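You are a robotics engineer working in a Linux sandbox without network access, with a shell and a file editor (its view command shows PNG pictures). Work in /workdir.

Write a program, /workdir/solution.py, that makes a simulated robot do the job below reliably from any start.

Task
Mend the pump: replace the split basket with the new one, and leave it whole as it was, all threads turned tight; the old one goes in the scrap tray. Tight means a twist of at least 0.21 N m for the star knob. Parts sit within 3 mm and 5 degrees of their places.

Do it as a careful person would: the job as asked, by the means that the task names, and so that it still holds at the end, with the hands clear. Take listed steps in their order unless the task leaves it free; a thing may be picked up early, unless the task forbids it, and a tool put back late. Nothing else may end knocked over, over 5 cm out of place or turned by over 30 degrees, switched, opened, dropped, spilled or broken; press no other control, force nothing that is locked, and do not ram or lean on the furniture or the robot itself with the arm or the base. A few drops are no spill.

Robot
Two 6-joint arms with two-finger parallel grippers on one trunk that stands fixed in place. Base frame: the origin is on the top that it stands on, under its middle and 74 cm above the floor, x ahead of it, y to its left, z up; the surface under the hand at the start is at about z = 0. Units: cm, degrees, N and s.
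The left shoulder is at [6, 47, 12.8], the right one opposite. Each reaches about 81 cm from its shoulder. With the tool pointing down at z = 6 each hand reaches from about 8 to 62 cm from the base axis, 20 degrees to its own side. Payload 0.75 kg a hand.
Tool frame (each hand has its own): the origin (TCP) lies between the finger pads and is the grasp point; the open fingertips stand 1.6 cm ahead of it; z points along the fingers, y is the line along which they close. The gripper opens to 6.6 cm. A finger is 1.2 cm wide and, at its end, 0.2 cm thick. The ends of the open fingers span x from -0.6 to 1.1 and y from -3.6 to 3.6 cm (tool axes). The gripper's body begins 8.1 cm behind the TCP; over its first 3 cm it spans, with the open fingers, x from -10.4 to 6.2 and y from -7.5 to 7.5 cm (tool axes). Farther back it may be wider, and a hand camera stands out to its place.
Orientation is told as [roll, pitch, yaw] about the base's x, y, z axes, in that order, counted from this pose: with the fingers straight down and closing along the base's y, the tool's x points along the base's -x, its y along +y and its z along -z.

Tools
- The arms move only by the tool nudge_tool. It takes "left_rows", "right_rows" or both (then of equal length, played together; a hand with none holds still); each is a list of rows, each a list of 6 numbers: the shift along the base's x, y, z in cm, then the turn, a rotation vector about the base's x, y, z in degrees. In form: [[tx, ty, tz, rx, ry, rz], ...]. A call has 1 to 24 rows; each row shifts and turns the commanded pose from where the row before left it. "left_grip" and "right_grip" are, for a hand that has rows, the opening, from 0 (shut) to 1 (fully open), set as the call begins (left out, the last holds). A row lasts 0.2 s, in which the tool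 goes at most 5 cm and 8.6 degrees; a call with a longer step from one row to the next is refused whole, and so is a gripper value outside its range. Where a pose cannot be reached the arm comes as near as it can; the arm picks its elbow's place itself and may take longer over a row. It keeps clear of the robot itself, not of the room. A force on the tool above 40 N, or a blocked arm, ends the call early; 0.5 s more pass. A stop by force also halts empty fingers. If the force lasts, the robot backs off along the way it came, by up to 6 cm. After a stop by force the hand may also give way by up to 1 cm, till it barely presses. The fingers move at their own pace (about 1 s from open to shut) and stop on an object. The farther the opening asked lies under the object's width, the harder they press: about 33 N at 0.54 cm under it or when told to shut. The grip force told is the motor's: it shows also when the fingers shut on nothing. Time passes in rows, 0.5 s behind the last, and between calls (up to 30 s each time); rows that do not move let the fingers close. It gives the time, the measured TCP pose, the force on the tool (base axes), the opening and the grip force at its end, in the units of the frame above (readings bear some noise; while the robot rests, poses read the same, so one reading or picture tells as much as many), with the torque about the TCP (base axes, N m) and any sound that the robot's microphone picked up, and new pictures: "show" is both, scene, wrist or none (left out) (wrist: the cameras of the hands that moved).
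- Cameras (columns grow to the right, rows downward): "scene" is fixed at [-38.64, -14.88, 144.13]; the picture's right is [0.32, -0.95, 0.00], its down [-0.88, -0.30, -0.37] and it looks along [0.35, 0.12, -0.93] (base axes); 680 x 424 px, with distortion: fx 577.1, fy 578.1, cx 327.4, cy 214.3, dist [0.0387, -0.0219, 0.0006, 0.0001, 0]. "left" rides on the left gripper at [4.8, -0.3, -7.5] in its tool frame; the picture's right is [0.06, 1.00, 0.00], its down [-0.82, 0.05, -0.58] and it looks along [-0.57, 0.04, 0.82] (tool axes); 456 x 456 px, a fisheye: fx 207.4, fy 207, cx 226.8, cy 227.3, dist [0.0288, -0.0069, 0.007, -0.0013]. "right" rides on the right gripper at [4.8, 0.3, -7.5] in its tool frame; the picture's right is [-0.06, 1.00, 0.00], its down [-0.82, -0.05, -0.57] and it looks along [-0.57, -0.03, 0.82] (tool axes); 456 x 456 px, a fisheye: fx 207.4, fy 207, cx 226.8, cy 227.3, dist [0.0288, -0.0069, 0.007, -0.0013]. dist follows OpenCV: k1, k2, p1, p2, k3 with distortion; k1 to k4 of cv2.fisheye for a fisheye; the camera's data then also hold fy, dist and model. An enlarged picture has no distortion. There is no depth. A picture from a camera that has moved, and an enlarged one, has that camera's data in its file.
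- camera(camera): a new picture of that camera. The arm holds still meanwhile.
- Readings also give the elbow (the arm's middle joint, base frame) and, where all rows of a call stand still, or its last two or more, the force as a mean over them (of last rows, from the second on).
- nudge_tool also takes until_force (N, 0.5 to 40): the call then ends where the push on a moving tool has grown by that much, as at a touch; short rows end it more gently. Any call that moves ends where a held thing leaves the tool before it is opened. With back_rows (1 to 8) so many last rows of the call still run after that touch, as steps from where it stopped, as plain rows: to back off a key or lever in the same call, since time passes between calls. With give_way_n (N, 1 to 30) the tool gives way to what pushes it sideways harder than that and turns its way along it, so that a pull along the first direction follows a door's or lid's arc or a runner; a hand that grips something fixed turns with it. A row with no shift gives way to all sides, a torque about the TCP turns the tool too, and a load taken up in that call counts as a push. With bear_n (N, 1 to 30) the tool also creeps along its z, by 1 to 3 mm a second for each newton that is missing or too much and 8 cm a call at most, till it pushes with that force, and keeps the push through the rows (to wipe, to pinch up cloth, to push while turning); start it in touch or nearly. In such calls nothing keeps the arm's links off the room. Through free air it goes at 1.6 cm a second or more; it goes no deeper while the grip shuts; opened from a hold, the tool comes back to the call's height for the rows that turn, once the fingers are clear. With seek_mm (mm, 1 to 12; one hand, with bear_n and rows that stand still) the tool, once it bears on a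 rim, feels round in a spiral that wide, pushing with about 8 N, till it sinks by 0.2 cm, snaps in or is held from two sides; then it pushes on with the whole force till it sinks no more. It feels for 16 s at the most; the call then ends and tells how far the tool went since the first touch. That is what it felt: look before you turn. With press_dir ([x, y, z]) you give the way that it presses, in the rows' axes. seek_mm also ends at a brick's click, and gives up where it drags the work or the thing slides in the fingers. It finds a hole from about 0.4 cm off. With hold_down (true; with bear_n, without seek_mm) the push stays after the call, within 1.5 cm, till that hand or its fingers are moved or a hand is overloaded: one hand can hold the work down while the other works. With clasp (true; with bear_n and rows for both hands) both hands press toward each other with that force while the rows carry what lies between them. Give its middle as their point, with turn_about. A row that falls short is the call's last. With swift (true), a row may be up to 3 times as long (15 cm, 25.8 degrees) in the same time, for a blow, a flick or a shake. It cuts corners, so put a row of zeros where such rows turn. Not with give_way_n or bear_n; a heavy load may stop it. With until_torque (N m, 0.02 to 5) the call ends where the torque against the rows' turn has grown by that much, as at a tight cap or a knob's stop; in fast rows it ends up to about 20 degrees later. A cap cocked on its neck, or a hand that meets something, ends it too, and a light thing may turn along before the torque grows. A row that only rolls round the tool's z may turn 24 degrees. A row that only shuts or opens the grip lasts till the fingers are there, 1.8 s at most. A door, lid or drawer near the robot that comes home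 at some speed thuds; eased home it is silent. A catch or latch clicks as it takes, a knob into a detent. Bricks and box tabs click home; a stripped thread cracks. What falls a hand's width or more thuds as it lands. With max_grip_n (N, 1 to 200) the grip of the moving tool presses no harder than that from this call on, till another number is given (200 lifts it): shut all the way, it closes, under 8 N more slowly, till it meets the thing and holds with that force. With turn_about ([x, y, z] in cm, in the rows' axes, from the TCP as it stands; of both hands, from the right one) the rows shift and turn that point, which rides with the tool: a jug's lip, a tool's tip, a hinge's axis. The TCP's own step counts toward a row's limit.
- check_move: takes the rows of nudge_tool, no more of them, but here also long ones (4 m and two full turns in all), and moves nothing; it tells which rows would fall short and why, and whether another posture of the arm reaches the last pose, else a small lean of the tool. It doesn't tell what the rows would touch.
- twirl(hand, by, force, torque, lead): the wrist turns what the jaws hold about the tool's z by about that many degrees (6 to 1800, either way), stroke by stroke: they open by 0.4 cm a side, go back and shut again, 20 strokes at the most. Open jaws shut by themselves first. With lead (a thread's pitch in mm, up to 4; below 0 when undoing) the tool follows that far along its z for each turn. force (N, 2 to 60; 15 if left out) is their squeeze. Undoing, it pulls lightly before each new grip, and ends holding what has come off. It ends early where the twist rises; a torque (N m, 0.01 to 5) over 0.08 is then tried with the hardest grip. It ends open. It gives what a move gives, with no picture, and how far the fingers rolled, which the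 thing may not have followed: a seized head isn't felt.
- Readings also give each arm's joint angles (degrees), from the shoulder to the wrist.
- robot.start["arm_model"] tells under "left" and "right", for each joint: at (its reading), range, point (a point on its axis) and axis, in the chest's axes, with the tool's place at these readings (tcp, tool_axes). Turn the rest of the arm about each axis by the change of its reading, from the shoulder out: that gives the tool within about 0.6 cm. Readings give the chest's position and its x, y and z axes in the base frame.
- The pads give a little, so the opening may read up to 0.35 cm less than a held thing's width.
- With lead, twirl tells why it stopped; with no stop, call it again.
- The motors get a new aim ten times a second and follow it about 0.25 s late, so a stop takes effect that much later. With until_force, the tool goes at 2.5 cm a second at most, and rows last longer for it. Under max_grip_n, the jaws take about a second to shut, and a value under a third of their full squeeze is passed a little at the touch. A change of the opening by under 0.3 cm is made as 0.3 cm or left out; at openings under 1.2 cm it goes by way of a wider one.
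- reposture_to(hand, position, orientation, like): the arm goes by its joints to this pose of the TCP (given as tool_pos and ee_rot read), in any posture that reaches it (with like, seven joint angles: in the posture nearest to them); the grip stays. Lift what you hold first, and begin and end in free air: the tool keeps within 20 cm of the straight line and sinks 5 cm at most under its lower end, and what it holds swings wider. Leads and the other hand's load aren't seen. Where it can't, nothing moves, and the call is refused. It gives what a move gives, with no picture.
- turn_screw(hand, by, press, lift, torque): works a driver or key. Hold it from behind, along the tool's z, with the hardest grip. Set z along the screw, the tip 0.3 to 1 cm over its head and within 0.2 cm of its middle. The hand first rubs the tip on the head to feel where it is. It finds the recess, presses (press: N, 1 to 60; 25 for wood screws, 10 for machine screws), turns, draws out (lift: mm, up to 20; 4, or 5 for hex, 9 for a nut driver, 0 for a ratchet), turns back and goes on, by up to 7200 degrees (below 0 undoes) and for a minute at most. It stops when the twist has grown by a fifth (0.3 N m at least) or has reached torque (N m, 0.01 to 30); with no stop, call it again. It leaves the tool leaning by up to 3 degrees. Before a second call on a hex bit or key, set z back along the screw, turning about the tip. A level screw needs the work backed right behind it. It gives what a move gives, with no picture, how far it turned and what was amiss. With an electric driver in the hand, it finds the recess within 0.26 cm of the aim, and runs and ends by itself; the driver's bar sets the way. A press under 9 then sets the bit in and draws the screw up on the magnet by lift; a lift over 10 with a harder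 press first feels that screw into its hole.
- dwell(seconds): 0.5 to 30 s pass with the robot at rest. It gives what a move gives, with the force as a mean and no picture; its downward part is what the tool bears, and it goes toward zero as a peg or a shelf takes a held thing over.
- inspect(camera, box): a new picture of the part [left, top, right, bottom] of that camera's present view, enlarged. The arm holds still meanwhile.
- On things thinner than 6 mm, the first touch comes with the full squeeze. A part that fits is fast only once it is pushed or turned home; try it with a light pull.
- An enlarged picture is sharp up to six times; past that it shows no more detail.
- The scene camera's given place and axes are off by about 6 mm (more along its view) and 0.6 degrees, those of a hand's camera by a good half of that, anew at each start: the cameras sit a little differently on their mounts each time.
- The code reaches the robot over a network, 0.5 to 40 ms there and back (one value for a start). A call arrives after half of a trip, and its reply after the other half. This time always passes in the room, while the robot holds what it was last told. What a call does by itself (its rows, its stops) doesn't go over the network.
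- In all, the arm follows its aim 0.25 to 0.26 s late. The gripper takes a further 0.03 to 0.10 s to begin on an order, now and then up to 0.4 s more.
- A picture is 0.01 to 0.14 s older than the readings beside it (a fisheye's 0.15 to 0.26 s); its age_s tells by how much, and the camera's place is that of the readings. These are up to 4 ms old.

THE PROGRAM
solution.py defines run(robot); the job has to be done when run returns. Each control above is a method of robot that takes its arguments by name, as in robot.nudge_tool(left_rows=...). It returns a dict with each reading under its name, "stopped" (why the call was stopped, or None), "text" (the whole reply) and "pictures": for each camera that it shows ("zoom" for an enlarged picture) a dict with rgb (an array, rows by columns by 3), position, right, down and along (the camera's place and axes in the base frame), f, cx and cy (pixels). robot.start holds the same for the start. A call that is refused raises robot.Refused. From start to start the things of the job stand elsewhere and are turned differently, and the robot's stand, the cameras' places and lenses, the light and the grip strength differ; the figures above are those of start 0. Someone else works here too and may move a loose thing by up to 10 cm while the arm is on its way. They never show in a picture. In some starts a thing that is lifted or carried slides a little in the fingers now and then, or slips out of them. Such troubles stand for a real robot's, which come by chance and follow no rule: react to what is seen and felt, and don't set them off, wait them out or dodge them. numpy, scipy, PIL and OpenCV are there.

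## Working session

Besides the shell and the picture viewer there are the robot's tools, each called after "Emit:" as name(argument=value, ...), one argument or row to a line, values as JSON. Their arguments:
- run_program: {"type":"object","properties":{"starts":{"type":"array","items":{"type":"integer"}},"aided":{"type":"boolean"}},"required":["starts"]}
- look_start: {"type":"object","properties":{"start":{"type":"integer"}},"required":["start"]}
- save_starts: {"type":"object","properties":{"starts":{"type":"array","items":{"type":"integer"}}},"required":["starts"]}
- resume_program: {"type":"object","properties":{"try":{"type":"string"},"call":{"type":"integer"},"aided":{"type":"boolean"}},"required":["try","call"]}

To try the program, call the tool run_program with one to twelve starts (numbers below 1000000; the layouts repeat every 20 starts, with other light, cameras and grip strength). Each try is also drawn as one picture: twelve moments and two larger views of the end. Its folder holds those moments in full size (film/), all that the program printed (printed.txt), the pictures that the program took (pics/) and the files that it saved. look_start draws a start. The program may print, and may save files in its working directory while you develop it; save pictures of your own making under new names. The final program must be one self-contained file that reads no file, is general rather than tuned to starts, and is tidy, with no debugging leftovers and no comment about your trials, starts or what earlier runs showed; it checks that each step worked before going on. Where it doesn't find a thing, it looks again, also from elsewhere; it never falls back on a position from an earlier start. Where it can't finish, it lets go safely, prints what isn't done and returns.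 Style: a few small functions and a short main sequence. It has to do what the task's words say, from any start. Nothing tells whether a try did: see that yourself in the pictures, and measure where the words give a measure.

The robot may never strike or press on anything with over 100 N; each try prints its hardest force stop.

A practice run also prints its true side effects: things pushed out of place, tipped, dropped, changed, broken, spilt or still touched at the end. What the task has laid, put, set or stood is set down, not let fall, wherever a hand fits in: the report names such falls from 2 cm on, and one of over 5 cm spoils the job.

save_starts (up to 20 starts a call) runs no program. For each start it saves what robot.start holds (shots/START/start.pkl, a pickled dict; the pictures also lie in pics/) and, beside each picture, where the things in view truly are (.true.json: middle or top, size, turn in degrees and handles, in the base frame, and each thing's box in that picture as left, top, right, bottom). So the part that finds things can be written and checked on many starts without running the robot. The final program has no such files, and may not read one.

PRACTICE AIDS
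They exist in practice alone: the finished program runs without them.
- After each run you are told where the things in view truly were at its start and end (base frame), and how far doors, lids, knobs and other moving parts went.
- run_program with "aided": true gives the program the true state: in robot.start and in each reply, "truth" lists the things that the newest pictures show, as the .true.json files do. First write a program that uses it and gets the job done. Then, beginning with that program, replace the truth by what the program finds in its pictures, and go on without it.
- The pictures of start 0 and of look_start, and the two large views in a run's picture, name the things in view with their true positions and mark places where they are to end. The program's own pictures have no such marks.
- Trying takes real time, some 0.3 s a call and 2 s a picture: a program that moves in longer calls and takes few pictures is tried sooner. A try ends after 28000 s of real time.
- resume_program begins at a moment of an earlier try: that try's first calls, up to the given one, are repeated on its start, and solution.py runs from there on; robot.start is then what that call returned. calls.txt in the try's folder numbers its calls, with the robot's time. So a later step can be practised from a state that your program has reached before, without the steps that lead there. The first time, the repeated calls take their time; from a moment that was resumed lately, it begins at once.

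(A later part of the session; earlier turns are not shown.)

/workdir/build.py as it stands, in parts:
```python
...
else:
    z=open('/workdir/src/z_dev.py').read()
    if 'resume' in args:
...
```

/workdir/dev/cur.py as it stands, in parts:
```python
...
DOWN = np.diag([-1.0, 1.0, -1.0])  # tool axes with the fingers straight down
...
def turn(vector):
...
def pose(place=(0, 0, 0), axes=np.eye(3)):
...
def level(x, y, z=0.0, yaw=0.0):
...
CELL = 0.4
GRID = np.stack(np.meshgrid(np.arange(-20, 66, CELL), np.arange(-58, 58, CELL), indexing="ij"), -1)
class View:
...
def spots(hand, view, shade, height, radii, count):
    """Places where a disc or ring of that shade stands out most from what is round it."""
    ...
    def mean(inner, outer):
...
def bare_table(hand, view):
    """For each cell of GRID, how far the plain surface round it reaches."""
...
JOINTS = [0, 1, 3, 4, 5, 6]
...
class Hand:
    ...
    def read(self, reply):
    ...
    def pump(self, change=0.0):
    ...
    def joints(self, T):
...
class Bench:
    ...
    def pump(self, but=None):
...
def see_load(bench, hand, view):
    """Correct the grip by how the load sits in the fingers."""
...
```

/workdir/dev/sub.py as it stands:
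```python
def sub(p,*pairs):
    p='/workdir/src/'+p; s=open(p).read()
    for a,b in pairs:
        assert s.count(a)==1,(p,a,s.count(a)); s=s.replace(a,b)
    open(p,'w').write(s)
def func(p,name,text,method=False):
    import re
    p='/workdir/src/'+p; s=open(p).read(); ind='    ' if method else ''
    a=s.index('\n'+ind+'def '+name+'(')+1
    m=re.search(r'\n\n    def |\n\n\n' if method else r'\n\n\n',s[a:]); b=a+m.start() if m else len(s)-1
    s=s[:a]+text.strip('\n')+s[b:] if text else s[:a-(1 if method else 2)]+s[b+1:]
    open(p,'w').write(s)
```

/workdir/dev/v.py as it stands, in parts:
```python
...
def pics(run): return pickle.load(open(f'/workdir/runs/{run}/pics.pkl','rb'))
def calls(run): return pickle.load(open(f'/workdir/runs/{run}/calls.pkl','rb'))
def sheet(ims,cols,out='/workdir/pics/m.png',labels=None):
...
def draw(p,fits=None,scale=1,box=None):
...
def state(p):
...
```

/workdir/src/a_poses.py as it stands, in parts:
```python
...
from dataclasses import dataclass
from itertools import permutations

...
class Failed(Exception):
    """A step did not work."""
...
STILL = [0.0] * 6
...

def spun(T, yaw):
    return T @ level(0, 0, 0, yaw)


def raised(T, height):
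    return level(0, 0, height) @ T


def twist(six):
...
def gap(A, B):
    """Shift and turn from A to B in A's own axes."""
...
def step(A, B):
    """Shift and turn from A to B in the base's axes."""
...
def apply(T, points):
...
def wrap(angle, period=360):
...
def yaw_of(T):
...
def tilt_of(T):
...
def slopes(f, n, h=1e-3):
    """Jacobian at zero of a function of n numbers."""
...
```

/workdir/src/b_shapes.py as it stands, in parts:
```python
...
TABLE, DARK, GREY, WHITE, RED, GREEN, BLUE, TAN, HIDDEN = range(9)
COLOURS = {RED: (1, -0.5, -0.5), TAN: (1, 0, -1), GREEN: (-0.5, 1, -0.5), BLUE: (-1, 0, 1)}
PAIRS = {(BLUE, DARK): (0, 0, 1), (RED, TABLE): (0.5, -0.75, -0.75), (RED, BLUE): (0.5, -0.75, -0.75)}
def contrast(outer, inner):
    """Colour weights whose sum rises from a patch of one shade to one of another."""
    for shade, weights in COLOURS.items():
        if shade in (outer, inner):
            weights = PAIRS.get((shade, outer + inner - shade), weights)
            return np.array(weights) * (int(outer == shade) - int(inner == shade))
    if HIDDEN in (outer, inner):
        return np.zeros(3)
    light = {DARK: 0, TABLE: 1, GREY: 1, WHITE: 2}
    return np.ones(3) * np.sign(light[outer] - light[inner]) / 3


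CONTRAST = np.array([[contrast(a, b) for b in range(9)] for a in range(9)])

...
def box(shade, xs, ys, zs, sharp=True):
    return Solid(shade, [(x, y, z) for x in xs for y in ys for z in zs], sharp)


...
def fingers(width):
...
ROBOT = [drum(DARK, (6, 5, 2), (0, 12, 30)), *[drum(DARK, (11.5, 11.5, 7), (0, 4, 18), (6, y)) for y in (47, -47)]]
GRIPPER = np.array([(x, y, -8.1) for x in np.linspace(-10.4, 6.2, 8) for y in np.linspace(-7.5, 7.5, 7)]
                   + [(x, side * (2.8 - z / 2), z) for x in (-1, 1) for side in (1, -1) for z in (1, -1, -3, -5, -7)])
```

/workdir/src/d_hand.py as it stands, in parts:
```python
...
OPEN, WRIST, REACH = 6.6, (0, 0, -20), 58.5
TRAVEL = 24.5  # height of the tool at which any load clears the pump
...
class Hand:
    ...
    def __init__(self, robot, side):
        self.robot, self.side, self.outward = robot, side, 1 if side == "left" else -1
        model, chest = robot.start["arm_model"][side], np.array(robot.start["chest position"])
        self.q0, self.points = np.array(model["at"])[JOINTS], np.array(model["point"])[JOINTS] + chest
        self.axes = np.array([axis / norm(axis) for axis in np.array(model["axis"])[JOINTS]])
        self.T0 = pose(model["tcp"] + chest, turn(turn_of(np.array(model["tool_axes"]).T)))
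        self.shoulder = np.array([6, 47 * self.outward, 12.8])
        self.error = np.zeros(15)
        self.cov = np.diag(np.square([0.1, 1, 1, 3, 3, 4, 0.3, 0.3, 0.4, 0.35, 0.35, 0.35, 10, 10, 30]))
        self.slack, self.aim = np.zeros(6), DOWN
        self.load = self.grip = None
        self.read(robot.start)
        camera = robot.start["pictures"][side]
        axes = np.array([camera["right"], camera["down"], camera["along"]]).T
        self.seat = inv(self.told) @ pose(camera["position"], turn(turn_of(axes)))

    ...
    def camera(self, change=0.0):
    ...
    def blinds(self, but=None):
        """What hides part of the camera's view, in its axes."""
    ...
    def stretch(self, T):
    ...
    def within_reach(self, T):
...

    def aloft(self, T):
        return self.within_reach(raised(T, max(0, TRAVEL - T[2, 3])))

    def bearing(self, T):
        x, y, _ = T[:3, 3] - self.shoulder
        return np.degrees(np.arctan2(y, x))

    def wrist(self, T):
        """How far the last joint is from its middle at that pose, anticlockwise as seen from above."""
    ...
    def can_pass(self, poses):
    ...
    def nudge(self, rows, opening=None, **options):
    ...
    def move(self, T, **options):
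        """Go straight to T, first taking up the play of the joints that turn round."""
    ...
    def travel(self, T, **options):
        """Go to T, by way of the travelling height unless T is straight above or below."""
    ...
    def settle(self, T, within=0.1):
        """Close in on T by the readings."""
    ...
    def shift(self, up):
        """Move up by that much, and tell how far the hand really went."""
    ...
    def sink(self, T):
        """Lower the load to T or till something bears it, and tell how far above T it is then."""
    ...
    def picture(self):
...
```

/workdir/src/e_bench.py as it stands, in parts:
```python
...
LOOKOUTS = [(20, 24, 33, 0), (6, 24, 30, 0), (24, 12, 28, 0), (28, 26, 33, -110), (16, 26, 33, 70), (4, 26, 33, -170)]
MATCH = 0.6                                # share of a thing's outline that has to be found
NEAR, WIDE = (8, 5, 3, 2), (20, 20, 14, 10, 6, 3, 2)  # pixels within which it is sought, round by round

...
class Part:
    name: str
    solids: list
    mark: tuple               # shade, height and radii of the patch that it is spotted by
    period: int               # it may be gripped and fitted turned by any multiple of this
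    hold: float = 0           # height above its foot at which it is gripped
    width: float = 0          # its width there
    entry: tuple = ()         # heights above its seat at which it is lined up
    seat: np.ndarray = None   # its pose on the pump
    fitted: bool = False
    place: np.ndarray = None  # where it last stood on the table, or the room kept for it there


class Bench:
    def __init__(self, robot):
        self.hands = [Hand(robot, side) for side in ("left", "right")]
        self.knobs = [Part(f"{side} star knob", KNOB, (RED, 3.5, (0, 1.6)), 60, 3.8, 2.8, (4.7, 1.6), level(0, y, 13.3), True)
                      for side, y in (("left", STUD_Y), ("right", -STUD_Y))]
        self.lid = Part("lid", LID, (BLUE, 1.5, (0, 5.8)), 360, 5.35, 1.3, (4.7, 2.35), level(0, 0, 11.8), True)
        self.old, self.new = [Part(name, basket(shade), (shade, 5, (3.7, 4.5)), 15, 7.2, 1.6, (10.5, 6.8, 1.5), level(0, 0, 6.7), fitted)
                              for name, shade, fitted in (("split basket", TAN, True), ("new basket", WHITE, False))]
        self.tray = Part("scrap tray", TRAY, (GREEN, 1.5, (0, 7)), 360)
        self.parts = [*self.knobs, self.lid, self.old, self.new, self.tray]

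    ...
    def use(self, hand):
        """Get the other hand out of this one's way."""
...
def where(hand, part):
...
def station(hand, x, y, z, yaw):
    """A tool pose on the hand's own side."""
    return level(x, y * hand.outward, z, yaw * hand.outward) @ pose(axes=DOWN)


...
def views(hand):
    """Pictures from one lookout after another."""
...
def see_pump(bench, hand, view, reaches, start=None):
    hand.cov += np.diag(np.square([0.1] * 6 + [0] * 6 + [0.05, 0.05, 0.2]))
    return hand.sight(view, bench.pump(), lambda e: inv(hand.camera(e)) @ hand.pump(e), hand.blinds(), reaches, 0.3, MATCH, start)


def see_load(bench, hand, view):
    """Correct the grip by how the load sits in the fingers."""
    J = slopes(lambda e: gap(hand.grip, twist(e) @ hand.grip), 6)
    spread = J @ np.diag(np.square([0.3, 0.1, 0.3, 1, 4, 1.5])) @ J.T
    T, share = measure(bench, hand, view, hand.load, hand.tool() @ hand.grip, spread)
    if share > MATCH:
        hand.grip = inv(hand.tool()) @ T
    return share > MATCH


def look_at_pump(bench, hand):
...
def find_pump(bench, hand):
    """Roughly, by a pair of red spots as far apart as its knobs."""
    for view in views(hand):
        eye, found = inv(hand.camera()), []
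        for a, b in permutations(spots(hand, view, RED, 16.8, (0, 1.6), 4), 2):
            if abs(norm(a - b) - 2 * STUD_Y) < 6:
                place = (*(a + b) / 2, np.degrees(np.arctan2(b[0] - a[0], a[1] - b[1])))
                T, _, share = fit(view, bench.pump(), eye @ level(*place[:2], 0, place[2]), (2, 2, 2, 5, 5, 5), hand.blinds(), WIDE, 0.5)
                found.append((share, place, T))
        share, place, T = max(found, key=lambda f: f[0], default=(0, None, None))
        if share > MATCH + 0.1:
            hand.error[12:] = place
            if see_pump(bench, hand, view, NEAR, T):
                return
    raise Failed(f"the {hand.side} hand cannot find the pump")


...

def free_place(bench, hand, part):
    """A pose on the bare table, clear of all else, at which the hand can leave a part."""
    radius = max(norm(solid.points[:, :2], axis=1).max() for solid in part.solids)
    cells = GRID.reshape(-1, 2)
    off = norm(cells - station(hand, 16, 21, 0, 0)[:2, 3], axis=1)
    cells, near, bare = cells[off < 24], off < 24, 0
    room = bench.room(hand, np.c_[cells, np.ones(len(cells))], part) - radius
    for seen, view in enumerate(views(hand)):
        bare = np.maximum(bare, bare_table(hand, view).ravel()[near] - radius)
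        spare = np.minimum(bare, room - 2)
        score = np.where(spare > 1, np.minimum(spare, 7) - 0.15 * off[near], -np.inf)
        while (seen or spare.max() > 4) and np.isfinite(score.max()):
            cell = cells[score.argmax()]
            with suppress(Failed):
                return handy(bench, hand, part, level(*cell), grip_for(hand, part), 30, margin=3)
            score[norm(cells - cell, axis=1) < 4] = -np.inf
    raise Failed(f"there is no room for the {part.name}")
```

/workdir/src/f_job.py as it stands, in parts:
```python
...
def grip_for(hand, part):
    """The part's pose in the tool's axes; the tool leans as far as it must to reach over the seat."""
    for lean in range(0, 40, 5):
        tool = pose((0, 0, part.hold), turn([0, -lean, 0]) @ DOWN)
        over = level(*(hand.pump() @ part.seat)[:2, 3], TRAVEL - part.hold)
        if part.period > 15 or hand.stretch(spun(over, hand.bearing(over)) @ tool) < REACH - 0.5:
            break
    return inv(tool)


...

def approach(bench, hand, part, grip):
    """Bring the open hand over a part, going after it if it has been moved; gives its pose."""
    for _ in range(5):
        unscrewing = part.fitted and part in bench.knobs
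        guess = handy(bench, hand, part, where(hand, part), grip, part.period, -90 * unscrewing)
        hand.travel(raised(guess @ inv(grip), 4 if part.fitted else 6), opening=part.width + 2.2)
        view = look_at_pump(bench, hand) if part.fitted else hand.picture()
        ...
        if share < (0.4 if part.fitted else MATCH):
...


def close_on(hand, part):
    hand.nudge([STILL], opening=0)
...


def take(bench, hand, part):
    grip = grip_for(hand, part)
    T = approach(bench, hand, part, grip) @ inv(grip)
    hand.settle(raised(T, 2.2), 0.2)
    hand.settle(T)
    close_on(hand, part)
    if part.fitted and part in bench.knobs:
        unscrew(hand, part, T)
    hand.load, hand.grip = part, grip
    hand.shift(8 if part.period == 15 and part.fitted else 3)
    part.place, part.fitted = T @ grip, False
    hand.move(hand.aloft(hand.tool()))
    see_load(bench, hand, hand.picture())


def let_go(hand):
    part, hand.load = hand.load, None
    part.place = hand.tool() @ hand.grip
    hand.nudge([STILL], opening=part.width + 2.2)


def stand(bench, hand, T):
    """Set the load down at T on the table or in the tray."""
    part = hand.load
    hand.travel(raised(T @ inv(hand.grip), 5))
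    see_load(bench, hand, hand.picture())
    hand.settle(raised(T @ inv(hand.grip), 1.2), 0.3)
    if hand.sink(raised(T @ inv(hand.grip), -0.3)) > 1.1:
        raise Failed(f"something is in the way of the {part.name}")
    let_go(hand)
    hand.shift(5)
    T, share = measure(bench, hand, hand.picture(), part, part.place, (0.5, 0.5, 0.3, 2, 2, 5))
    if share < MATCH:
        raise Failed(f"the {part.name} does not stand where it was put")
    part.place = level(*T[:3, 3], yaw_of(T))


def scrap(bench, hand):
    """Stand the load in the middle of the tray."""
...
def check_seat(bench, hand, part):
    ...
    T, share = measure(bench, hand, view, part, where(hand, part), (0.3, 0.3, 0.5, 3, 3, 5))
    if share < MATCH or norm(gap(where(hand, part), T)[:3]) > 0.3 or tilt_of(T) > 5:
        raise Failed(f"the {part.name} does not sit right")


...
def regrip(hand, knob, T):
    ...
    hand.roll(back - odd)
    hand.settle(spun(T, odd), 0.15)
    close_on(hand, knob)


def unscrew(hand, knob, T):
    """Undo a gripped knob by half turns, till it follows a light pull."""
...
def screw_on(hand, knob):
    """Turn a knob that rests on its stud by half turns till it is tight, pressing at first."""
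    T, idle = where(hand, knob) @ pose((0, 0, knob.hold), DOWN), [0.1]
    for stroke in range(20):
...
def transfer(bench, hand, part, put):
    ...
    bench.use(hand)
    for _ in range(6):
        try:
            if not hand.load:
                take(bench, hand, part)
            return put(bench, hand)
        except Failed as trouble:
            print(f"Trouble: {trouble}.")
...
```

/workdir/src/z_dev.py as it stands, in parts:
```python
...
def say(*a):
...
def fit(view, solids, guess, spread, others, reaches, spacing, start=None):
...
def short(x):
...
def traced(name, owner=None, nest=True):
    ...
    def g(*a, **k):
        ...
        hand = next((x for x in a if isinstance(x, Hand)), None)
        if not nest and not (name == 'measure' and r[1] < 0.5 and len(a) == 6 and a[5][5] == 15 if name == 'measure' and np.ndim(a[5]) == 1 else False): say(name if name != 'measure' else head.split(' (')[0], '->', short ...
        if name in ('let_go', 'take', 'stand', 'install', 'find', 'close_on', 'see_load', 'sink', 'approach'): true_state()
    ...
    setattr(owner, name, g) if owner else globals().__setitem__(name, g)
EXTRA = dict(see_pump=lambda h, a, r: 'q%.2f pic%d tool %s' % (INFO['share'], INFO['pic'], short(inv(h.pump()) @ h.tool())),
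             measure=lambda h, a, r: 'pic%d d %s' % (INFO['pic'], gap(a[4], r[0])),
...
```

```bash
cd /workdir && cat > /tmp/e1.py <<'EOF'
exec(open('/workdir/dev/sub.py').read())
sub('b_shapes.py',('''    for shade, weights in COLOURS.items():
        if shade in (outer, inner):
            weights = PAIRS.get((shade, outer + inner - shade), weights)
            return np.array(weights) * (int(outer == shade) - int(inner == shade))
    if HIDDEN in (outer, inner):
        return np.zeros(3)
''','''    if HIDDEN in (outer, inner):
        return np.zeros(3)
    for shade, weights in COLOURS.items():
        if shade in (outer, inner):
            weights = PAIRS.get((shade, outer + inner - shade), weights)
            return np.array(weights) * (int(outer == shade) - int(inner == shade))
'''))
EOF
python3 /tmp/e1.py
cat > /tmp/t1.py <<'EOF'
import sys; sys.argv=['x']
exec(open('/workdir/dev/v.py').read())
ims=[];lab=[]
for run in ['025_start2','025_start7','025_start13','025_start16','025_start8']:
    P=pics(run); out=[]
    for p in P:
        if 'state' not in p: continue
        b,h,v=state(p)
        if h.load:
            old=p['fits'][-1]['share']
            g=h.grip.copy(); see_load(b,h,v)
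            f=v.log['fits'][-1]
            out.append('%s%d %.2f>%.2f(%d)'%(h.load.name[0:1]+h.load.name[-1],p['n'],old,f['share'],len(f.get('uv',[]))))
            if old<0.56 and len(ims)<6: ims.append(draw(p,[f],3,(150,150,310,330))); lab.append(run[-2:]+' %d'%p['n'])
    print(run,' '.join(out))
sheet(ims,3,labels=lab)
EOF
python3 /tmp/t1.py
```

```text
Traceback (most recent call last):
  File "/tmp/t1.py", line 10, in <module>
    old=p['fits'][-1]['share']
        ~~~~~~~~~^^^^
IndexError: list index out of range
```

View /workdir/pics/m.png

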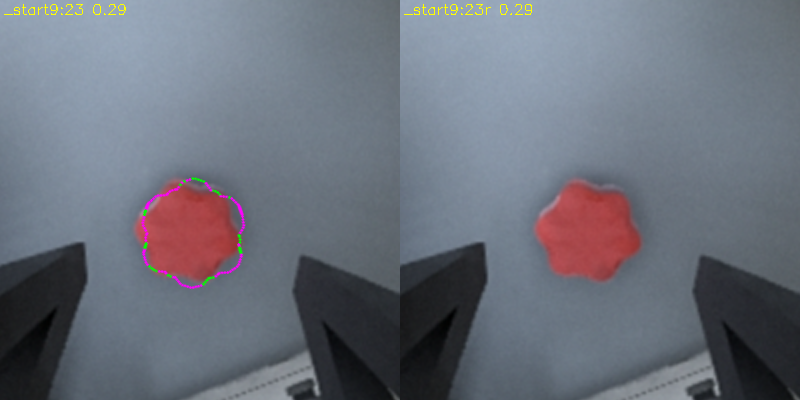

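```bash
cd /workdir && sed -i 's/        if h.load:/        if h.load and p["fits"]:/' /tmp/t1.py && python3 /tmp/t1.py
```

```text
025_start2 lb16 0.85>0.95(88) lb17 0.83>0.98(90) rb21 0.64>0.70(83) rb22 0.81>0.90(84) ld27 0.98>0.98(185) ld28 0.89>0.89(186) st31 0.69>0.79(146) st32 0.94>0.86(147) st33 0.76>0.85(147) nt36 0.86>0.86(166) nt37 0.84>0.83(171) nt38 0.86>0.85(168) nt39 0.86>0.87(166) ld45 0.83>0.83(190) ld46 0.94>0.95(182) ld47 0.98>0.98(185) lb50 0.82>0.91(96) lb51 0.80>0.91(87) lb52 0.74>0.74(86) rb55 0.67>0.95(82) rb56 0.55>0.78(80) rb57 0.51>0.78(80) rb58 0.56>0.74(80) rb59 0.54>0.73(79) rb60 0.50>0.72(82) rb61 0.54>0.72(78) rb63 0.78>0.94(99)
025_start7 lb19 0.78>0.92(86) lb20 0.78>0.94(90) rb24 0.59>0.81(85) rb25 0.74>0.70(96) ld30 0.96>0.96(184) ld31 0.84>0.84(184) st34 0.82>0.88(154) st35 0.94>0.95(154) st36 0.83>0.95(154) nt39 0.83>0.83(181) nt40 0.83>0.84(182) nt41 0.87>0.88(182) nt42 0.90>0.89(182) ld45 0.85>0.85(182) ld46 0.97>0.97(167) ld47 0.94>0.94(180) lb50 0.81>0.90(84) lb51 0.74>0.82(77) lb52 0.71>0.84(76) rb55 0.79>0.96(83) rb56 0.47>0.75(85) rb57 0.57>0.73(84) rb58 0.59>0.81(83) rb59 0.64>0.80(80) rb60 0.54>0.72(85) rb61 0.56>0.76(84) rb62 0.60>0.74(81) rb64 0.69>0.87(83)
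025_start13 lb16 0.78>0.86(85) lb17 0.71>0.93(90) rb21 0.74>0.80(84) rb22 0.84>0.94(93) ld27 0.98>0.98(186) ld28 0.84>0.84(187) st31 0.72>0.81(145) st32 0.94>0.84(145) st33 0.73>0.83(145) nt36 0.86>0.86(177) nt37 0.88>0.89(182) nt38 0.87>0.88(181) nt39 0.92>0.93(182) ld42 0.89>0.89(160) ld43 0.96>0.96(160) ld44 0.94>0.95(161) lb47 0.78>0.93(89) lb48 0.74>0.83(82) lb49 0.70>0.77(82) rb52 0.82>0.93(81) rb53 0.70>0.92(76) rb54 0.58>0.73(78) rb55 0.73>0.88(80) rb56 0.61>0.77(79)
025_start16 lb16 0.85>0.91(90) lb17 0.86>0.92(95) rb22 0.72>0.91(88) rb23 0.80>0.96(90) ld28 0.77>0.77(141) ld29 0.79>0.79(154) st32 0.69>0.80(166) st33 0.93>0.90(166) st34 0.79>0.89(166) nt37 0.75>0.75(154) nt38 0.79>0.79(163) nt39 0.85>0.85(164) nt40 0.93>0.93(164) ld43 0.59>0.59(154) ld44 0.73>0.72(152) ld45 0.87>0.87(153) lb48 0.79>0.91(87) lb49 0.77>0.93(87) lb50 0.85>0.88(86) rb53 0.69>0.95(80) rb54 0.67>0.96(77) rb55 0.60>0.77(75) rb56 0.66>0.93(76) rb57 0.59>0.81(74) rb58 0.64>0.87(75) rb59 0.65>0.85(78) rb62 0.69>0.90(82) rb63 0.70>0.86(84) rb64 0.72>0.84(79)
025_start8 lb16 0.76>0.79(82) lb17 0.79>0.94(86) rb21 0.78>0.95(84) rb22 0.80>0.86(84) ld27 0.93>0.93(156) ld28 0.84>0.84(155) st31 0.69>0.74(174) st32 0.91>0.82(173) st33 0.82>0.87(173) nt36 0.75>0.75(153) nt37 0.84>0.81(151) nt38 0.80>0.79(151) nt39 0.80>0.82(153) nt40 0.75>0.75(154) nt41 0.79>0.78(155) nt42 0.77>0.77(150) ld45 0.87>0.87(158) ld46 0.90>0.91(154) ld47 0.94>0.96(156) lb50 0.67>0.89(89) lb51 0.72>0.81(86) lb52 0.73>0.81(84) rb55 0.54>0.68(85) rb56 0.68>0.88(77) rb57 0.68>0.87(75)
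```

View /workdir/pics/m.png

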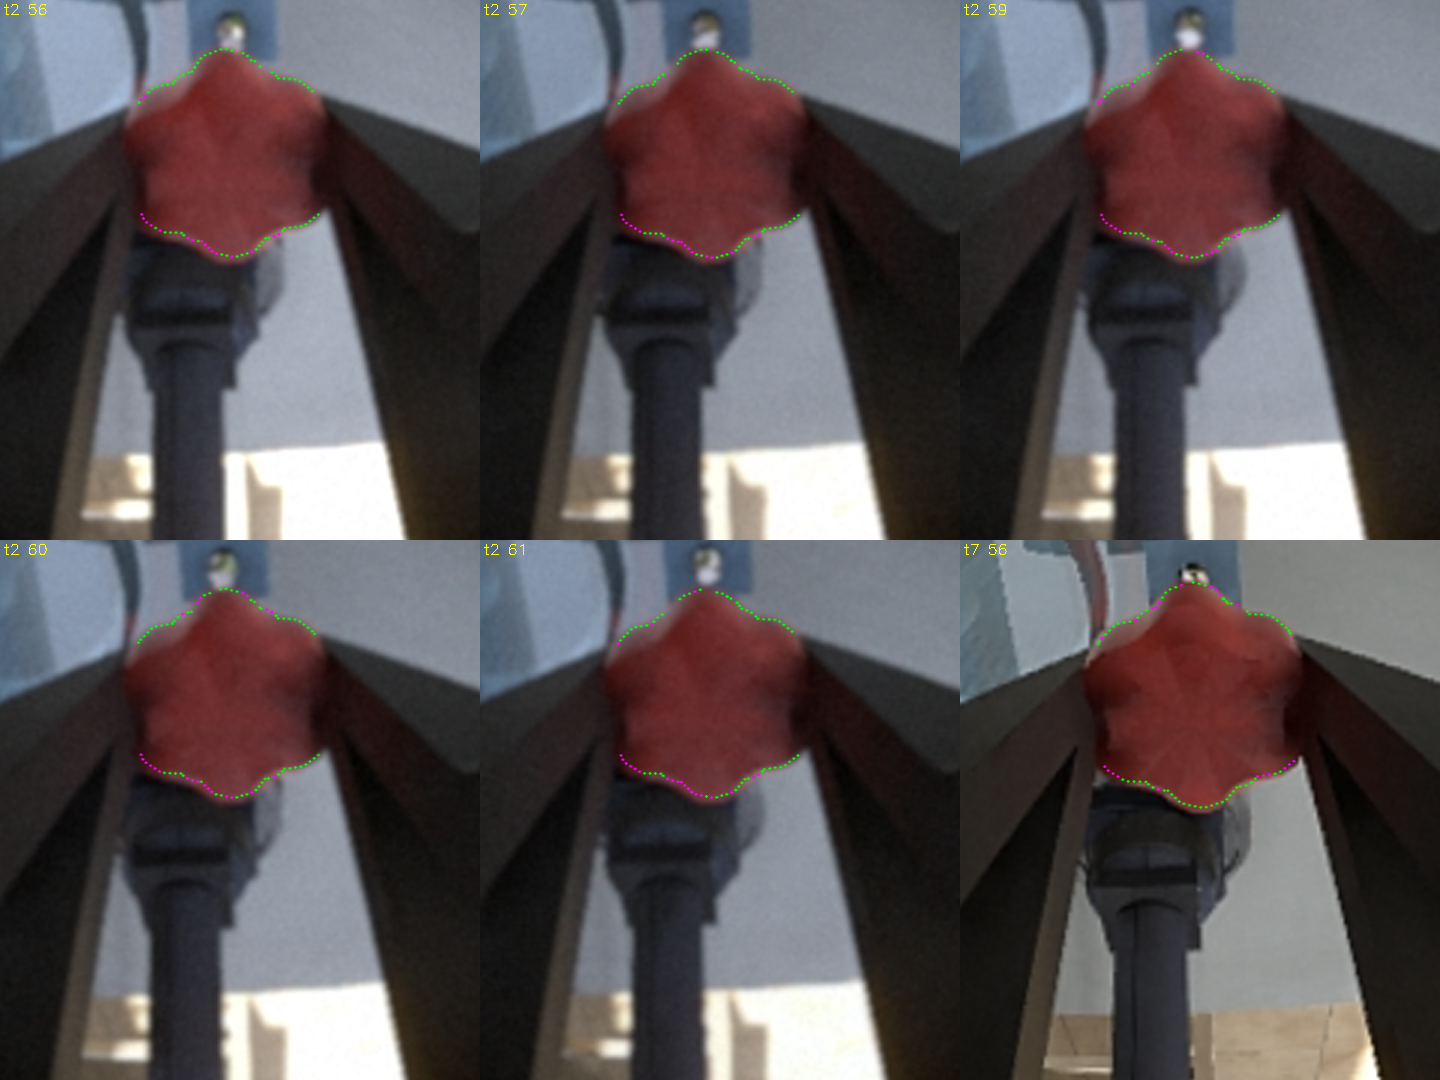

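```bash
cd /workdir && cat > /tmp/t2.py <<'EOF'
import sys; sys.argv=['x']
exec(open('/workdir/dev/v.py').read())
import glob
st=pickle.load(open(sorted(glob.glob('/workdir/shots/*/start.pkl'))[0],'rb'))
print(st['arm_model']['right']['range'])
Q=[]
for run in ['025_start2','025_start7','025_start13','025_start16','025_start8','025_start12','025_start14']:
    for n,kw,r in calls(run):
        if 'left_joint angles' in r:
            for s in ('left','right'): Q.append(np.r_[np.array(r[s+'_joint angles'])[JOINTS],r[s+'_tool_pos'][2]])
Q=np.array(Q); print(Q.min(0),Q.max(0)); L=Q[Q[:,6]<9]; print(L.min(0),L.max(0))
P=pics('025_start15'); p=P[60]; b,h,v=state(p); print(h.side,h.pump()[:3,3],[ (q.name,None if q.place is None else q.place[:3,3]) for q in b.parts])
for r in (20,28,36,44,52):
  print('r',r)
  for lean,z in ((35,2),(55,3.3),(35,8)):
    row=[]
    for d in range(0,181,30):
        xy=h.shoulder[:2]+r*np.array([np.cos(1.1),np.sin(1.1)])
        T=level(*xy,z,63+d)@pose(axes=turn([0,lean,0])@DOWN)
        q=h.joints(T); row.append('%4.0f%4.0f%4.0f%5.0f%4.0f%5.0f'%tuple(q))
    print(lean,z,' |'.join(x[4:] for x in row))
EOF
python3 /tmp/t2.py
```

```text
[[-175.0, 175.0], [-104.0, 70.0], [0.0, 0.0], [2.0, 178.0], [-175.0, 175.0], [-105.0, 126.0], [-175.0, 175.0]]
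[   0.1   -32.3    35.5    -6.5    23.7  -131.9     3.32] [126.9   34.   149.     6.2  117.8  139.4   34.34]
[ 11.3  -25.6   97.    -5.1   23.7  -72.6    3.32] [126.6   21.2  149.     6.1   65.7   69.     8.98]
right [16.21  3.89  0.  ] [('left star knob', None), ('right star knob', array([ 19.81, -20.46,  -0.16])), ('lid', None), ('split basket', array([  9.12, -20.35,   0.68])), ('new basket', None), ('scrap tray', array([  9.37, -20.46,   0.48]))]
r 20
35 2   11 128    3  74   -0 |  10 130   -9  72  -13 |   6 136  -20  67  -25 |  -1 146  -33  58  -36 | -10 157  -47  47  -47 | -22 167  -62  32  -65 | -32 172    1   3 -179
55 3.3   23 118    3  93   -0 |  22 121  -11  90  -10 |  17 129  -24  83  -18 |  11 141  -38  74  -23 |   2 156  -55  63  -23 | -10 172  -80  54  -21 | -28-176 -177  29   -0
35 8    3 125    3  86   -0 |   1 127   -8  84  -15 |  -4 133  -19  79  -30 | -12 141  -29  71  -45 | -24 151  -38  61  -63 | -39 160  -40  46  -94 | -49 164    2  28 -180
r 28
35 2   22 109    3  82   -0 |  21 112  -10  79  -16 |  16 120  -22  71  -30 |   9 131  -35  59  -43 |   1 143  -50  44  -55 |  -7 154  -70  25  -68 | -12 158    5  -3  178
55 3.3   34  97    3 103   -0 |  32 101  -13  99  -14 |  26 112  -28  89  -25 |  18 127  -44  75  -31 |   9 144  -65  60  -31 |  -1 161 -101  46  -25 |  -7 169 -177  35   -0
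35 8   15 106    3  92   -0 |  14 109   -9  89  -18 |   9 116  -21  81  -35 |   1 127  -32  69  -51 |  -9 139  -41  54  -69 | -20 149  -44  34  -97 | -26 153    2  16 -180
r 36
35 2   34  88    3  92   -0 |  32  91  -10  88  -19 |  27 101  -23  78  -36 |  20 114  -35  63  -50 |  12 127  -49  45  -64 |   5 138  -65  23  -78 |   1 143    0  -1 -178
55 3.3   46  72    3 115   -0 |  44  77  -15 110  -19 |  37  92  -31  96  -32 |  27 110  -47  78  -39 |  17 129  -68  58  -40 |   8 146 -106  40  -31 |   3 154 -177  30   -0
35 8   29  84    3 100   -0 |  27  88  -10  97  -21 |  21  97  -22  86  -40 |  13 110  -32  71  -57 |   3 124  -41  53  -75 |  -5 134  -44  31 -102 |  -9 138    2  14 -180
r 44
35 2   50  58    3 106   -0 |  47  63  -11 100  -23 |  40  77  -23  87  -42 |  31  93  -34  68  -58 |  22 109  -45  47  -73 |  15 121  -54  25  -93 |  13 126    2   5 -180
55 3.3   72  21    3 141   -0 |  63  40  -20 127  -28 |  50  65  -34 105  -42 |  37  90  -48  82  -49 |  26 113  -68  58  -50 |  17 130 -103  36  -40 |  13 137 -177  23   -0
35 8   46  53    3 114   -0 |  43  59  -12 108  -25 |  35  73  -23  94  -46 |  25  90  -32  76  -64 |  16 106  -39  54  -82 |   8 118  -39  32 -110 |   4 122    3  17 -180
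r 52
35 2   79  -1    3 135   -0 |  77   5  -14 128  -31 |  59  39  -24 102  -52 |  45  67  -32  77  -67 |  34  88  -40  53  -84 |  27 102  -41  29 -108 |  24 107    2  13 -180
55 3.3   71  22    3 139    1 |  70  24  -16 135  -25 |  77  11  -44 124  -63 |  51  63  -49  88  -61 |  36  93  -64  59  -62 |  26 112  -94  32  -54 |  22 120 -177  15   -0
35 8   63  21    3 129   -0 |  75  -3  -16 137  -35 |  58  31  -26 111  -57 |  41  63  -32  84  -72 |  29  85  -36  59  -90 |  20  98  -32  36 -119 |  17 104    3  23 -180
```

```bash
cd /workdir && cp -r src src_bak_025 && cat > /tmp/e2.py <<'EOF'
exec(open('/workdir/dev/sub.py').read())
func('a_poses.py','spun','''
def spun(T, yaw):
    """T turned about the vertical through its origin."""
    return pose(T[:3, 3], turn([0, 0, yaw]) @ T[:3, :3])
''')
sub('a_poses.py',('''def raised(T, height):''','''def pointing(place, yaw=0.0, lean=0.0):
    """A tool pose with the fingers down; with lean above zero the camera's side is the upper one."""
    return level(*place, yaw) @ pose(axes=turn([0, lean, 0]) @ DOWN)


def raised(T, height):'''))
sub('b_shapes.py',('''GRIPPER = np.array([(x, y, -8.1) for x in np.linspace(-10.4, 6.2, 8) for y in np.linspace(-7.5, 7.5, 7)]
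                   + [(x, side * (2.8 - z / 2), z) for x in (-1, 1) for side in (1, -1) for z in (1, -1, -3, -5, -7)])''',
'''PALM = [(x, y, -8.1) for x in np.linspace(-10.4, 6.2, 8) for y in np.linspace(-7.5, 7.5, 7)]
GRIPPER = [*PALM, *product((-4, 4), (-4, 4), (-12, -16, -20)),
           *[(x, side * (2.8 - z / 2), z) for x, side, z in product((-1, 1), (1, -1), (1, -1, -3, -5, -7))]]'''),
('[(x, y, z) for x in xs for y in ys for z in zs], sharp)','list(product(xs, ys, zs)), sharp)'))
sub('a_poses.py',('import permutations','import permutations, product'))
func('d_hand.py','aloft','''
    def aloft(self, T):
        """The pose above T at the travelling height, with the fingers straight down if they reach."""
        T = raised(T, max(0, TRAVEL - T[2, 3]))
        straight = pointing(T[:3, 3], yaw_of(T))
        return straight if self.stretch(straight) < REACH else self.within_reach(T)
''',True)
sub('d_hand.py',('''        self.load = self.grip = None
''','''        self.load = self.grip = None
        self.bare = np.zeros(GRID.shape[:2])
'''))
sub('e_bench.py',
('''MATCH = 0.6                                # share of a thing's outline that has to be found
''','''MATCH, FOLLOW = 0.65, 0.45  # share of its outline that shows a thing: one that is sought, one that is followed
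'''),
('''    fitted: bool = False
''','''    fitted: bool = False
    tilts: tuple = (0,)       # tilts at which it can rest on the table
'''),
('(RED, 3.5, (0, 1.6)), 60, 3.8, 2.8, (4.7, 1.6), level(0, y, 13.3), True)','(RED, 2.9, (0, 1.6)), 60, 3.8, 2.8, (4.7, 1.6), level(0, y, 13.3), True, (0, 73, 90, 180))'),
('''    return level(x, y * hand.outward, z, yaw * hand.outward) @ pose(axes=DOWN)''','''    return pointing((x, y * hand.outward, z), yaw * hand.outward)'''),
('reaches, 0.3, MATCH, start)','reaches, 0.3, FOLLOW if reaches is NEAR else MATCH - 0.05, start)'),
('''        if share > MATCH + 0.1:
            hand.error[12:]''','''        if share > MATCH + 0.05:
            hand.error[12:]'''),
)
func('e_bench.py','measure','''
def measure(bench, hand, view, part, guess, spread, reaches=(12, *NEAR), about=None):
    """A part's pose near a guess, and the share of its outline that was found.

    spread is how far it may have shifted and turned, in the base's axes or those of the pose about.
    """
    about = pose(guess[:3, 3]) if about is None else about
    J = slopes(lambda e: gap(guess, about @ twist(e) @ inv(about) @ guess), 6) * spread
    eye, others = inv(hand.camera()), hand.blinds(but=part)
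    if part not in (bench.old, bench.new):  # these show inside the pot, which the model takes as solid
        others.append((bench.pump(but=part), eye @ hand.pump()))
    T, _, share = fit(view, part.solids, eye @ guess, J @ J.T, others, reaches, 0.1 if part in bench.knobs else 0.2)
    return inv(eye) @ T, share
''')
func('e_bench.py','see_load','''
def see_load(bench, hand, view):
    """Correct the grip by how the load sits in the fingers."""
    T, share = measure(bench, hand, view, hand.load, hand.tool() @ hand.grip, (0.3, 0.1, 0.3, 1, 4, 1.5), about=hand.tool())
    if share > FOLLOW:
        hand.grip = inv(hand.tool()) @ T
    return share > FOLLOW
''')
func('e_bench.py','find','''
def resting(part, tilt):
    """The part's pose on the table at that tilt, with its mark over the origin."""
    R = turn([tilt, 0, 0])
    lowest = min((solid.points @ R[2]).min() for solid in part.solids)
    return pose((0, -R[1, 2] * part.mark[1], -lowest), R)


def guesses(bench, hand, view, part):
    """Poses in which a part may rest on the patches of its colour that no other knob accounts for."""
    shade, height, radii = part.mark
    taken = [where(hand, knob)[:2, 3] for knob in bench.knobs if part in bench.knobs and knob is not part]
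    last = 0 if part.place is None else yaw_of(part.place)
    for tilt in part.tilts:
        T, span = resting(part, tilt), 360 if tilt % 180 else min(part.period, 180)
        for spot in spots(hand, view, shade, apply(T, (0, 0, height))[2], radii, 3):
            if all(norm(spot - other) > 3.3 for other in taken):
                yield from (level(*spot, 0, last + yaw) @ T for yaw in range(-180, 180, 30) if wrap(yaw, span) == yaw)


def locate(bench, hand, view, part, candidates, reaches=(12, *NEAR), give=1):
    """Note the part's place if one of the candidate poses comes near to it in this picture."""
    spread = (give, give, 0.4 * give, give, give, 0.1 if part.period == 15 else 12)
    found = [(guess, *measure(bench, hand, view, part, guess, spread, reaches)) for guess in candidates]
    guess, T, share = max(found, key=lambda f: f[2], default=(None, None, 0))
    if share > MATCH:
        part.place = T if give > 1 else pose(T[:3, 3], spun(guess, step(guess, T)[5])[:3, :3])
        part.fitted = False
    return share > MATCH


def find(bench, hands, part, view=None):
    """Look for a part: in the first hand's view if one is given, then from one lookout after another."""
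    if view and locate(bench, hands[0], view, part, guesses(bench, hands[0], view, part), WIDE):
        return
    if view and locate(bench, hands[0], view, part, [raised(where(hands[0], part), up) for up in (0, 1, 2)], WIDE, 5):
        return
    for hand in hands:
        for view in views(bench.use(hand)):
            if locate(bench, hand, view, part, guesses(bench, hand, view, part)):
                return
    raise Failed(f"the {part.name} is not to be found")
''')
func('e_bench.py','free_place','''
def free_place(bench, hand, part):
    """A pose on the bare table, clear of all else, at which the hand can leave a part as upright as may be."""
    grip = hand.grip if hand.load else grip_for(hand, part)
    T = max((resting(part, tilt) for tilt in part.tilts), key=lambda T: min(apply(T @ inv(grip), PALM)[:, 2].min(), 0.8))
    radius = max(norm(apply(T, solid.points)[:, :2], axis=1).max() for solid in part.solids)
    off = norm(GRID - station(hand, 16, 21, 0, 0)[:2, 3], axis=2)
    near, hand.bare = off < 24, 0
    cells = GRID[near]
    room = bench.room(hand, np.c_[cells, np.ones(len(cells))], part)
    for seen, view in enumerate(views(hand)):
        hand.bare = np.maximum(hand.bare, bare_table(hand, view))
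        spare = np.minimum(hand.bare[near], room - 2) - radius
        score = np.where(spare > 1, np.minimum(spare, 7) - 0.15 * off[near], -np.inf)
        while (seen or spare.max() > 4) and np.isfinite(score.max()):
            cell = cells[score.argmax()]
            with suppress(Failed):
                return handy(bench, hand, part, level(*cell) @ T, grip, 30, margin=3)
            score[norm(cells - cell, axis=1) < 4] = -np.inf
    raise Failed(f"there is no room for the {part.name}")
''')
sub('f_job.py',('tool = pose((0, 0, part.hold), turn([0, -lean, 0]) @ DOWN)','tool = pointing((0, 0, part.hold), 0, -lean)'),
('hand.settle(spun(T, odd), 0.15)','hand.settle(spun(T, -odd), 0.15)'),
('pose((0, 0, knob.hold), DOWN)','pointing((0, 0, knob.hold))'))
func('f_job.py','handy','''
def effort(bench, hand, part, tool, wrist=0, margin=0.5):
    """How ill a tool pose suits the hand; infinite where it does not fit."""
    q, points = hand.joints(tool), apply(tool, GRIPPER)
    if not (abs(q[3]) < 110 and 15 < q[4] < 122 and abs(q[5]) < 145):
        return np.inf
    cost = 20 * norm(hand.aloft(tool)[:2, 3] - tool[:2, 3]) + abs(hand.wrist(tool) - wrist) / 10
    if tool[2, 3] > 12:
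        return cost
    room = bench.room(hand, points, part).min()
    cells = np.clip((points[:, :2] - GRID[0, 0]) / CELL, 0, np.array(hand.bare.shape) - 1).astype(int)
    return cost + 20 * max(0, 3 - room) + 30 * np.mean(hand.bare[tuple(cells.T)] == 0) if room > margin else np.inf


def easiest(hand, part, options):
    """Of (effort, the part's pose, grip), the pose and grip of the best that the arm can get to."""
    for cost, T, grip in sorted(options, key=lambda option: option[0])[:10]:
        tool = T @ inv(grip)
        if cost < np.inf and hand.can_pass([hand.aloft(hand.tool()), hand.aloft(tool), tool]):
            return T, grip
    raise Failed(f"the {hand.side} hand cannot get at the {part.name}'s place")


def fallen(T):
    return tilt_of(T) > 45


def righting_grips(bench, hand, knob, place):
    """Ways to take a fallen knob: a leaning tool can turn it up by a right angle, a straight one only move it."""
    inverted = tilt_of(place) > 135
    for T in (spun(place, yaw) for yaw in range(0, 360, 60 if inverted else 360)):
        middle, axis = apply(T, (0, 0, 0.8 if inverted else 2.96)), np.degrees(np.arctan2(T[1, 0], T[0, 0]))
        for side, lean in ((-90, 37), (90, -52), (-90, 0), (90, 0)):
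            tool = pointing(middle, axis + side, lean) @ pose((0, 0, -0.7))
            yield effort(bench, hand, knob, tool) + 100 * (lean == 0), T, inv(tool) @ T


def handy(bench, hand, part, place, grip, period, wrist=0, margin=0.5):
    """The part's place, turned by the multiple of period that suits the hand holding it there."""
    options = []
    for T in (spun(place, yaw) for yaw in range(0, 360, period)):
        cost = effort(bench, hand, part, T @ inv(grip), wrist, margin)
        if fallen(T):
            cost += min(option[0] for option in righting_grips(bench, hand, part, T))
        options.append((cost, T, grip))
    return easiest(hand, part, options)[0]
''')
func('f_job.py','approach','''
def approach(bench, hand, part):
    """Bring the open hand over a part, going after it if it has been moved; gives its pose and the grip."""
    for _ in range(6):
        T, grip = where(hand, part), grip_for(hand, part)
        if fallen(T):
            T, grip = easiest(hand, part, righting_grips(bench, hand, part, T))
        else:
            T = handy(bench, hand, part, T, grip, part.period, -90 * (part.fitted and part in bench.knobs))
        hand.travel(raised(T @ inv(grip), 4 if part.fitted else 6), opening=part.width + 2.4)
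        if part.fitted:
            view = look_at_pump(bench, hand)
            T = spun(where(hand, part), yaw_of(T) - yaw_of(where(hand, part)))
            seen, share = measure(bench, hand, view, part, T, (0.5, 0.5, 0.3, 1, 1, 0.1 if part.period == 15 else 10))
            if share > FOLLOW and norm(gap(T, seen)[:3]) < 0.8:
                return spun(T, gap(T, seen)[5]), grip
        else:
            view = hand.picture()
            if locate(bench, hand, view, part, [T]):
                if norm(step(T, part.place)[:2]) < 1 and abs(step(T, part.place)[5]) < 20:
                    return part.place, grip
                continue
        find(bench, [hand], part, view)
    raise Failed(f"the {part.name} does not stay in sight")
''')
func('f_job.py','close_on','''
def close_on(hand, part, width):
    hand.nudge([STILL], opening=0)
    if abs(hand.width - width) > 0.6:
        raise Failed(f"the fingers did not close on the {part.name}")
''')
func('f_job.py','take','''
def take(bench, hand, part):
    place, grip = approach(bench, hand, part)
    T = place @ inv(grip)
    hand.settle(raised(T, 2.2), 0.2)
    hand.settle(T)
    close_on(hand, part, 1.6 if tilt_of(place) > 135 else 3.1 if fallen(place) else part.width)
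    if part.fitted and part in bench.knobs:
        unscrew(hand, part, T)
    hand.load, hand.grip = part, grip
    hand.shift(8 if part.period == 15 and part.fitted else 3)
    part.place, part.fitted = place, False
    hand.move(hand.aloft(hand.tool()))
    see_load(bench, hand, hand.picture())
''')
func('f_job.py','stand','''
def stand(bench, hand, T):
    """Set the load down at T on the table or in the tray, and see that it stays there."""
    part = hand.load
    hand.travel(raised(T @ inv(hand.grip), 5))
    see_load(bench, hand, hand.picture())
    hand.settle(raised(T @ inv(hand.grip), 1.2), 0.3)
    if hand.sink(raised(T @ inv(hand.grip), -0.7)) > 1.5:
        raise Failed(f"something is in the way of the {part.name}")
    let_go(hand)
    hand.shift(5)
    view, part.place = hand.picture(), T
    if not locate(bench, hand, view, part, [T]):
        find(bench, [hand], part, view)
    if norm(step(T, part.place)[:2]) > 2 or fallen(part.place) > fallen(T):
        raise Failed(f"the {part.name} does not stay where it was put")
''')
sub('f_job.py',('close_on(hand, knob)','close_on(hand, knob, knob.width)'),
('''    for _ in range(6):
        try:
            if not hand.load:
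                take(bench, hand, part)
            return put(bench, hand)
''','''    for _ in range(9):
        try:
            if not hand.load:
                take(bench, hand, part)
            if not fallen(part.place):
                return put(bench, hand)
            stand(bench, hand, free_place(bench, hand, part))
'''),
('if share < MATCH or norm(gap(where(hand, part), T)[:3]) > 0.3','if share < FOLLOW or norm(gap(where(hand, part), T)[:3]) > 0.3'))
func('f_job.py','let_go','''
def let_go(hand):
    part, hand.load = hand.load, None
    part.place = hand.tool() @ hand.grip
    hand.nudge([STILL], opening=part.width + 2.4)
''')
sub('z_dev.py',
("if not nest and not (name == 'measure' and r[1] < 0.5 and len(a) == 6 and a[5][5] == 15 if name == 'measure' and np.ndim(a[5]) == 1 else False): say(","if not nest and not (name == 'measure' and D.get('quiet')): say("),
("EXTRA = dict(","""_locate = locate
def locate(bench, hand, view, part, candidates, *a):
    D['quiet'] = True; n = len(view.log['fits']); r = _locate(bench, hand, view, part, candidates, *a); D['quiet'] = False
    S = sorted([f['share'] for f in view.log['fits'][n:]])[::-1]
    say('locate', part.name, 'pic%d' % view.log['n'], len(S), np.array(S[:4]), r and '%s tilt %.0f' % (short(part.place), tilt_of(part.place))); return r
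EXTRA = dict("""))
EOF
python3 /tmp/e2.py && python3 build.py && cat > /tmp/t3.py <<'EOF'
import sys; sys.argv=['x']
exec(open('/workdir/dev/v.py').read())
import time
for run,rng in (('025_start15',range(52,64)),('023_start0',range(0,200))):
    P=pics(run); k=0
    for p in P:
        if p['n'] not in rng or 'state' not in p: continue
        tr=[t for t in p['truth'] or [] if t['name']=='star knob' and t['tilt']>30]
        if not tr: continue
        k+=1
        if k>7: break
        b,h,v=state(p)
        knob=b.knobs[h.side=='right']
        if h.load: continue
        t=time.time(); TEXT.clear()
        locate(b,h,v,knob,guesses(b,h,v,knob),WIDE if h.tool()[2,3]<20 else (12,*NEAR))
        F=v.log['fits']; best={}
        for f in F:
            tl=round(tilt_of(h.camera()@f['guess'])); best[tl]=max(best.get(tl,0),round(f['share'],2))
        print(run,p['n'],'z%.0f'%h.tool()[2,3],TEXT[-1][10:],best,'true',tr[0]['centre'],tr[0]['tilt'],'%.1fs'%(time.time()-t))
EOF
python3 /tmp/t3.py
```

```text
1172 lines
025_start15 55 z10  locate right star knob pic0 84 [0.88 0.86 0.64 0.55] (20.06 -20.39 3.57 y-97 t0.0) tilt 180 {0: np.float64(0.55), 73: np.float64(0.52), 90: np.float64(0.55), 180: np.float64(0.88)} true [20.1, -20.2, 1.8] 180 9.7s
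025_start15 56 z33  locate right star knob pic1 84 [1.   1.   0.83 0.71] (20.03 -20.39 3.54 y-156 t0.0) tilt 180 {0: np.float64(0.83), 73: np.float64(0.6), 90: np.float64(0.47), 180: np.float64(1.0)} true [20.1, -20.2, 1.8] 180 9.5s
025_start15 57 z9  locate right star knob pic2 84 [0.97 0.95 0.45 0.45] (20.17 -20.31 3.44 y-157 t0.0) tilt 180 {0: np.float64(0.38), 73: np.float64(0.45), 90: np.float64(0.45), 180: np.float64(0.97)} true [20.1, -20.2, 1.8] 180 12.8s
025_start15 58 z33  locate right star knob pic3 84 [1.   0.95 0.77 0.62] (20.05 -20.37 3.48 y-156 t0.0) tilt 180 {0: np.float64(0.77), 73: np.float64(0.62), 90: np.float64(0.49), 180: np.float64(1.0)} true [20.1, -20.2, 1.8] 180 9.5s
025_start15 59 z10  locate right star knob pic4 84 [0.97 0.96 0.48 0.47] (20.17 -20.29 3.39 y-157 t0.0) tilt 180 {0: np.float64(0.4), 73: np.float64(0.48), 90: np.float64(0.45), 180: np.float64(0.97)} true [20.1, -20.2, 1.8] 180 12.3s
025_start15 60 z33  locate right star knob pic5 84 [1.   1.   0.82 0.6 ] (20.05 -20.39 3.55 y-164 t0.0) tilt 180 {0: np.float64(0.82), 73: np.float64(0.6), 90: np.float64(0.53), 180: np.float64(1.0)} true [20.1, -20.2, 1.8] 180 9.5s
025_start15 61 z10  locate right star knob pic6 84 [0.96 0.92 0.44 0.42] (20.16 -20.30 3.48 y-156 t0.0) tilt 180 {0: np.float64(0.34), 73: np.float64(0.44), 90: np.float64(0.42), 180: np.float64(0.96)} true [20.1, -20.2, 1.8] 180 12.4s
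023_start0 48 z9  locate left star knob pic7 84 [0.92 0.9  0.85 0.82] (12.21 34.28 0.71 y121 t73.0) tilt 73 {0: np.float64(0.6), 73: np.float64(0.92), 90: np.float64(0.82), 180: np.float64(0.68)} true [14.2, 35.4, 1.5] 90 9.6s
023_start0 49 z33  locate left star knob pic8 58 [0.97 0.97 0.97 0.97] (12.51 34.50 0.83 y118 t73.0) tilt 73 {0: np.float64(0.63), 73: np.float64(0.97), 90: np.float64(0.97), 180: np.float64(0.67)} true [14.2, 35.4, 1.5] 90 5.7s
```

```bash
cd /workdir && cat > /tmp/t3.py <<'EOF'
import sys; sys.argv=['x']
exec(open('/workdir/dev/v.py').read())
P=pics('023_start0'); ims=[];lab=[]
for n in (48,49):
    p=P[n]; b,h,v=state(p); knob=b.knobs[0]
    print([t for t in p['truth'] if t['name']=='star knob'])
    locate(b,h,v,knob,guesses(b,h,v,knob),WIDE if n==48 else (12,*NEAR))
    for tl in (73,90):
        f=max((f for f in v.log['fits'] if round(tilt_of(h.camera()@f['guess']))==tl),key=lambda f:f['share'])
        c=f['uv'].mean(0).astype(int); r=40 if n==48 else 20
        ims.append(draw(p,[f],200/r,(c[0]-r,c[1]-r,c[0]+r,c[1]+r))); lab.append('%d %d %.2f'%(n,tl,f['share'])); print(tl,tilt_of(h.camera()@f['T']),gap(f['guess'],f['T']))
sheet(ims,4,labels=lab)
EOF
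python3 /tmp/t3.py; python3 dev/moved.py 023_start0
```

```text
[{'name': 'star knob', 'centre': [14.2, 35.4, 1.5], 'size': [2.9, 3.4, 3.6], 'yaw': 121.0, 'tilt': 90, 'foot_top_z': [-0.7, 3.7]}, {'name': 'star knob', 'centre': [27.0, -24.2, 1.8], 'size': [2.9, 3.4, 3.6], 'yaw': -30.0, 'tilt': 0, 'foot_top_z': [0.0, 3.6]}]
73 73.03737459726352 [-0.03 -0.13  0.19  0.04  0.74  0.18]
90 89.92960179286341 [-0.45  0.17  0.27 -0.07  7.36  0.01]
[{'name': 'star knob', 'centre': [14.2, 35.4, 1.5], 'size': [2.9, 3.4, 3.6], 'yaw': 121.0, 'tilt': 90, 'foot_top_z': [-0.7, 3.7]}, {'name': 'star knob', 'centre': [27.0, -24.2, 1.8], 'size': [2.9, 3.4, 3.6], 'yaw': -30.0, 'tilt': 0, 'foot_top_z': [0.0, 3.6]}]
73 72.8576673538236 [  1.1   -0.21   0.86  -0.17 -31.36  -9.51]
90 90.18657750461313 [-0.16 -0.02  0.57  0.19  0.92 -0.01]
023_start0 466
   449 t520 star knob L [12.6 27.1  1.8] -> [14.1 29.7  2.2] tilt 89 yaw 154.0
   450 t521 star knob L [14.1 29.7  2.2] -> [14.2 35.4  1.5] tilt 90 yaw 121.0
```

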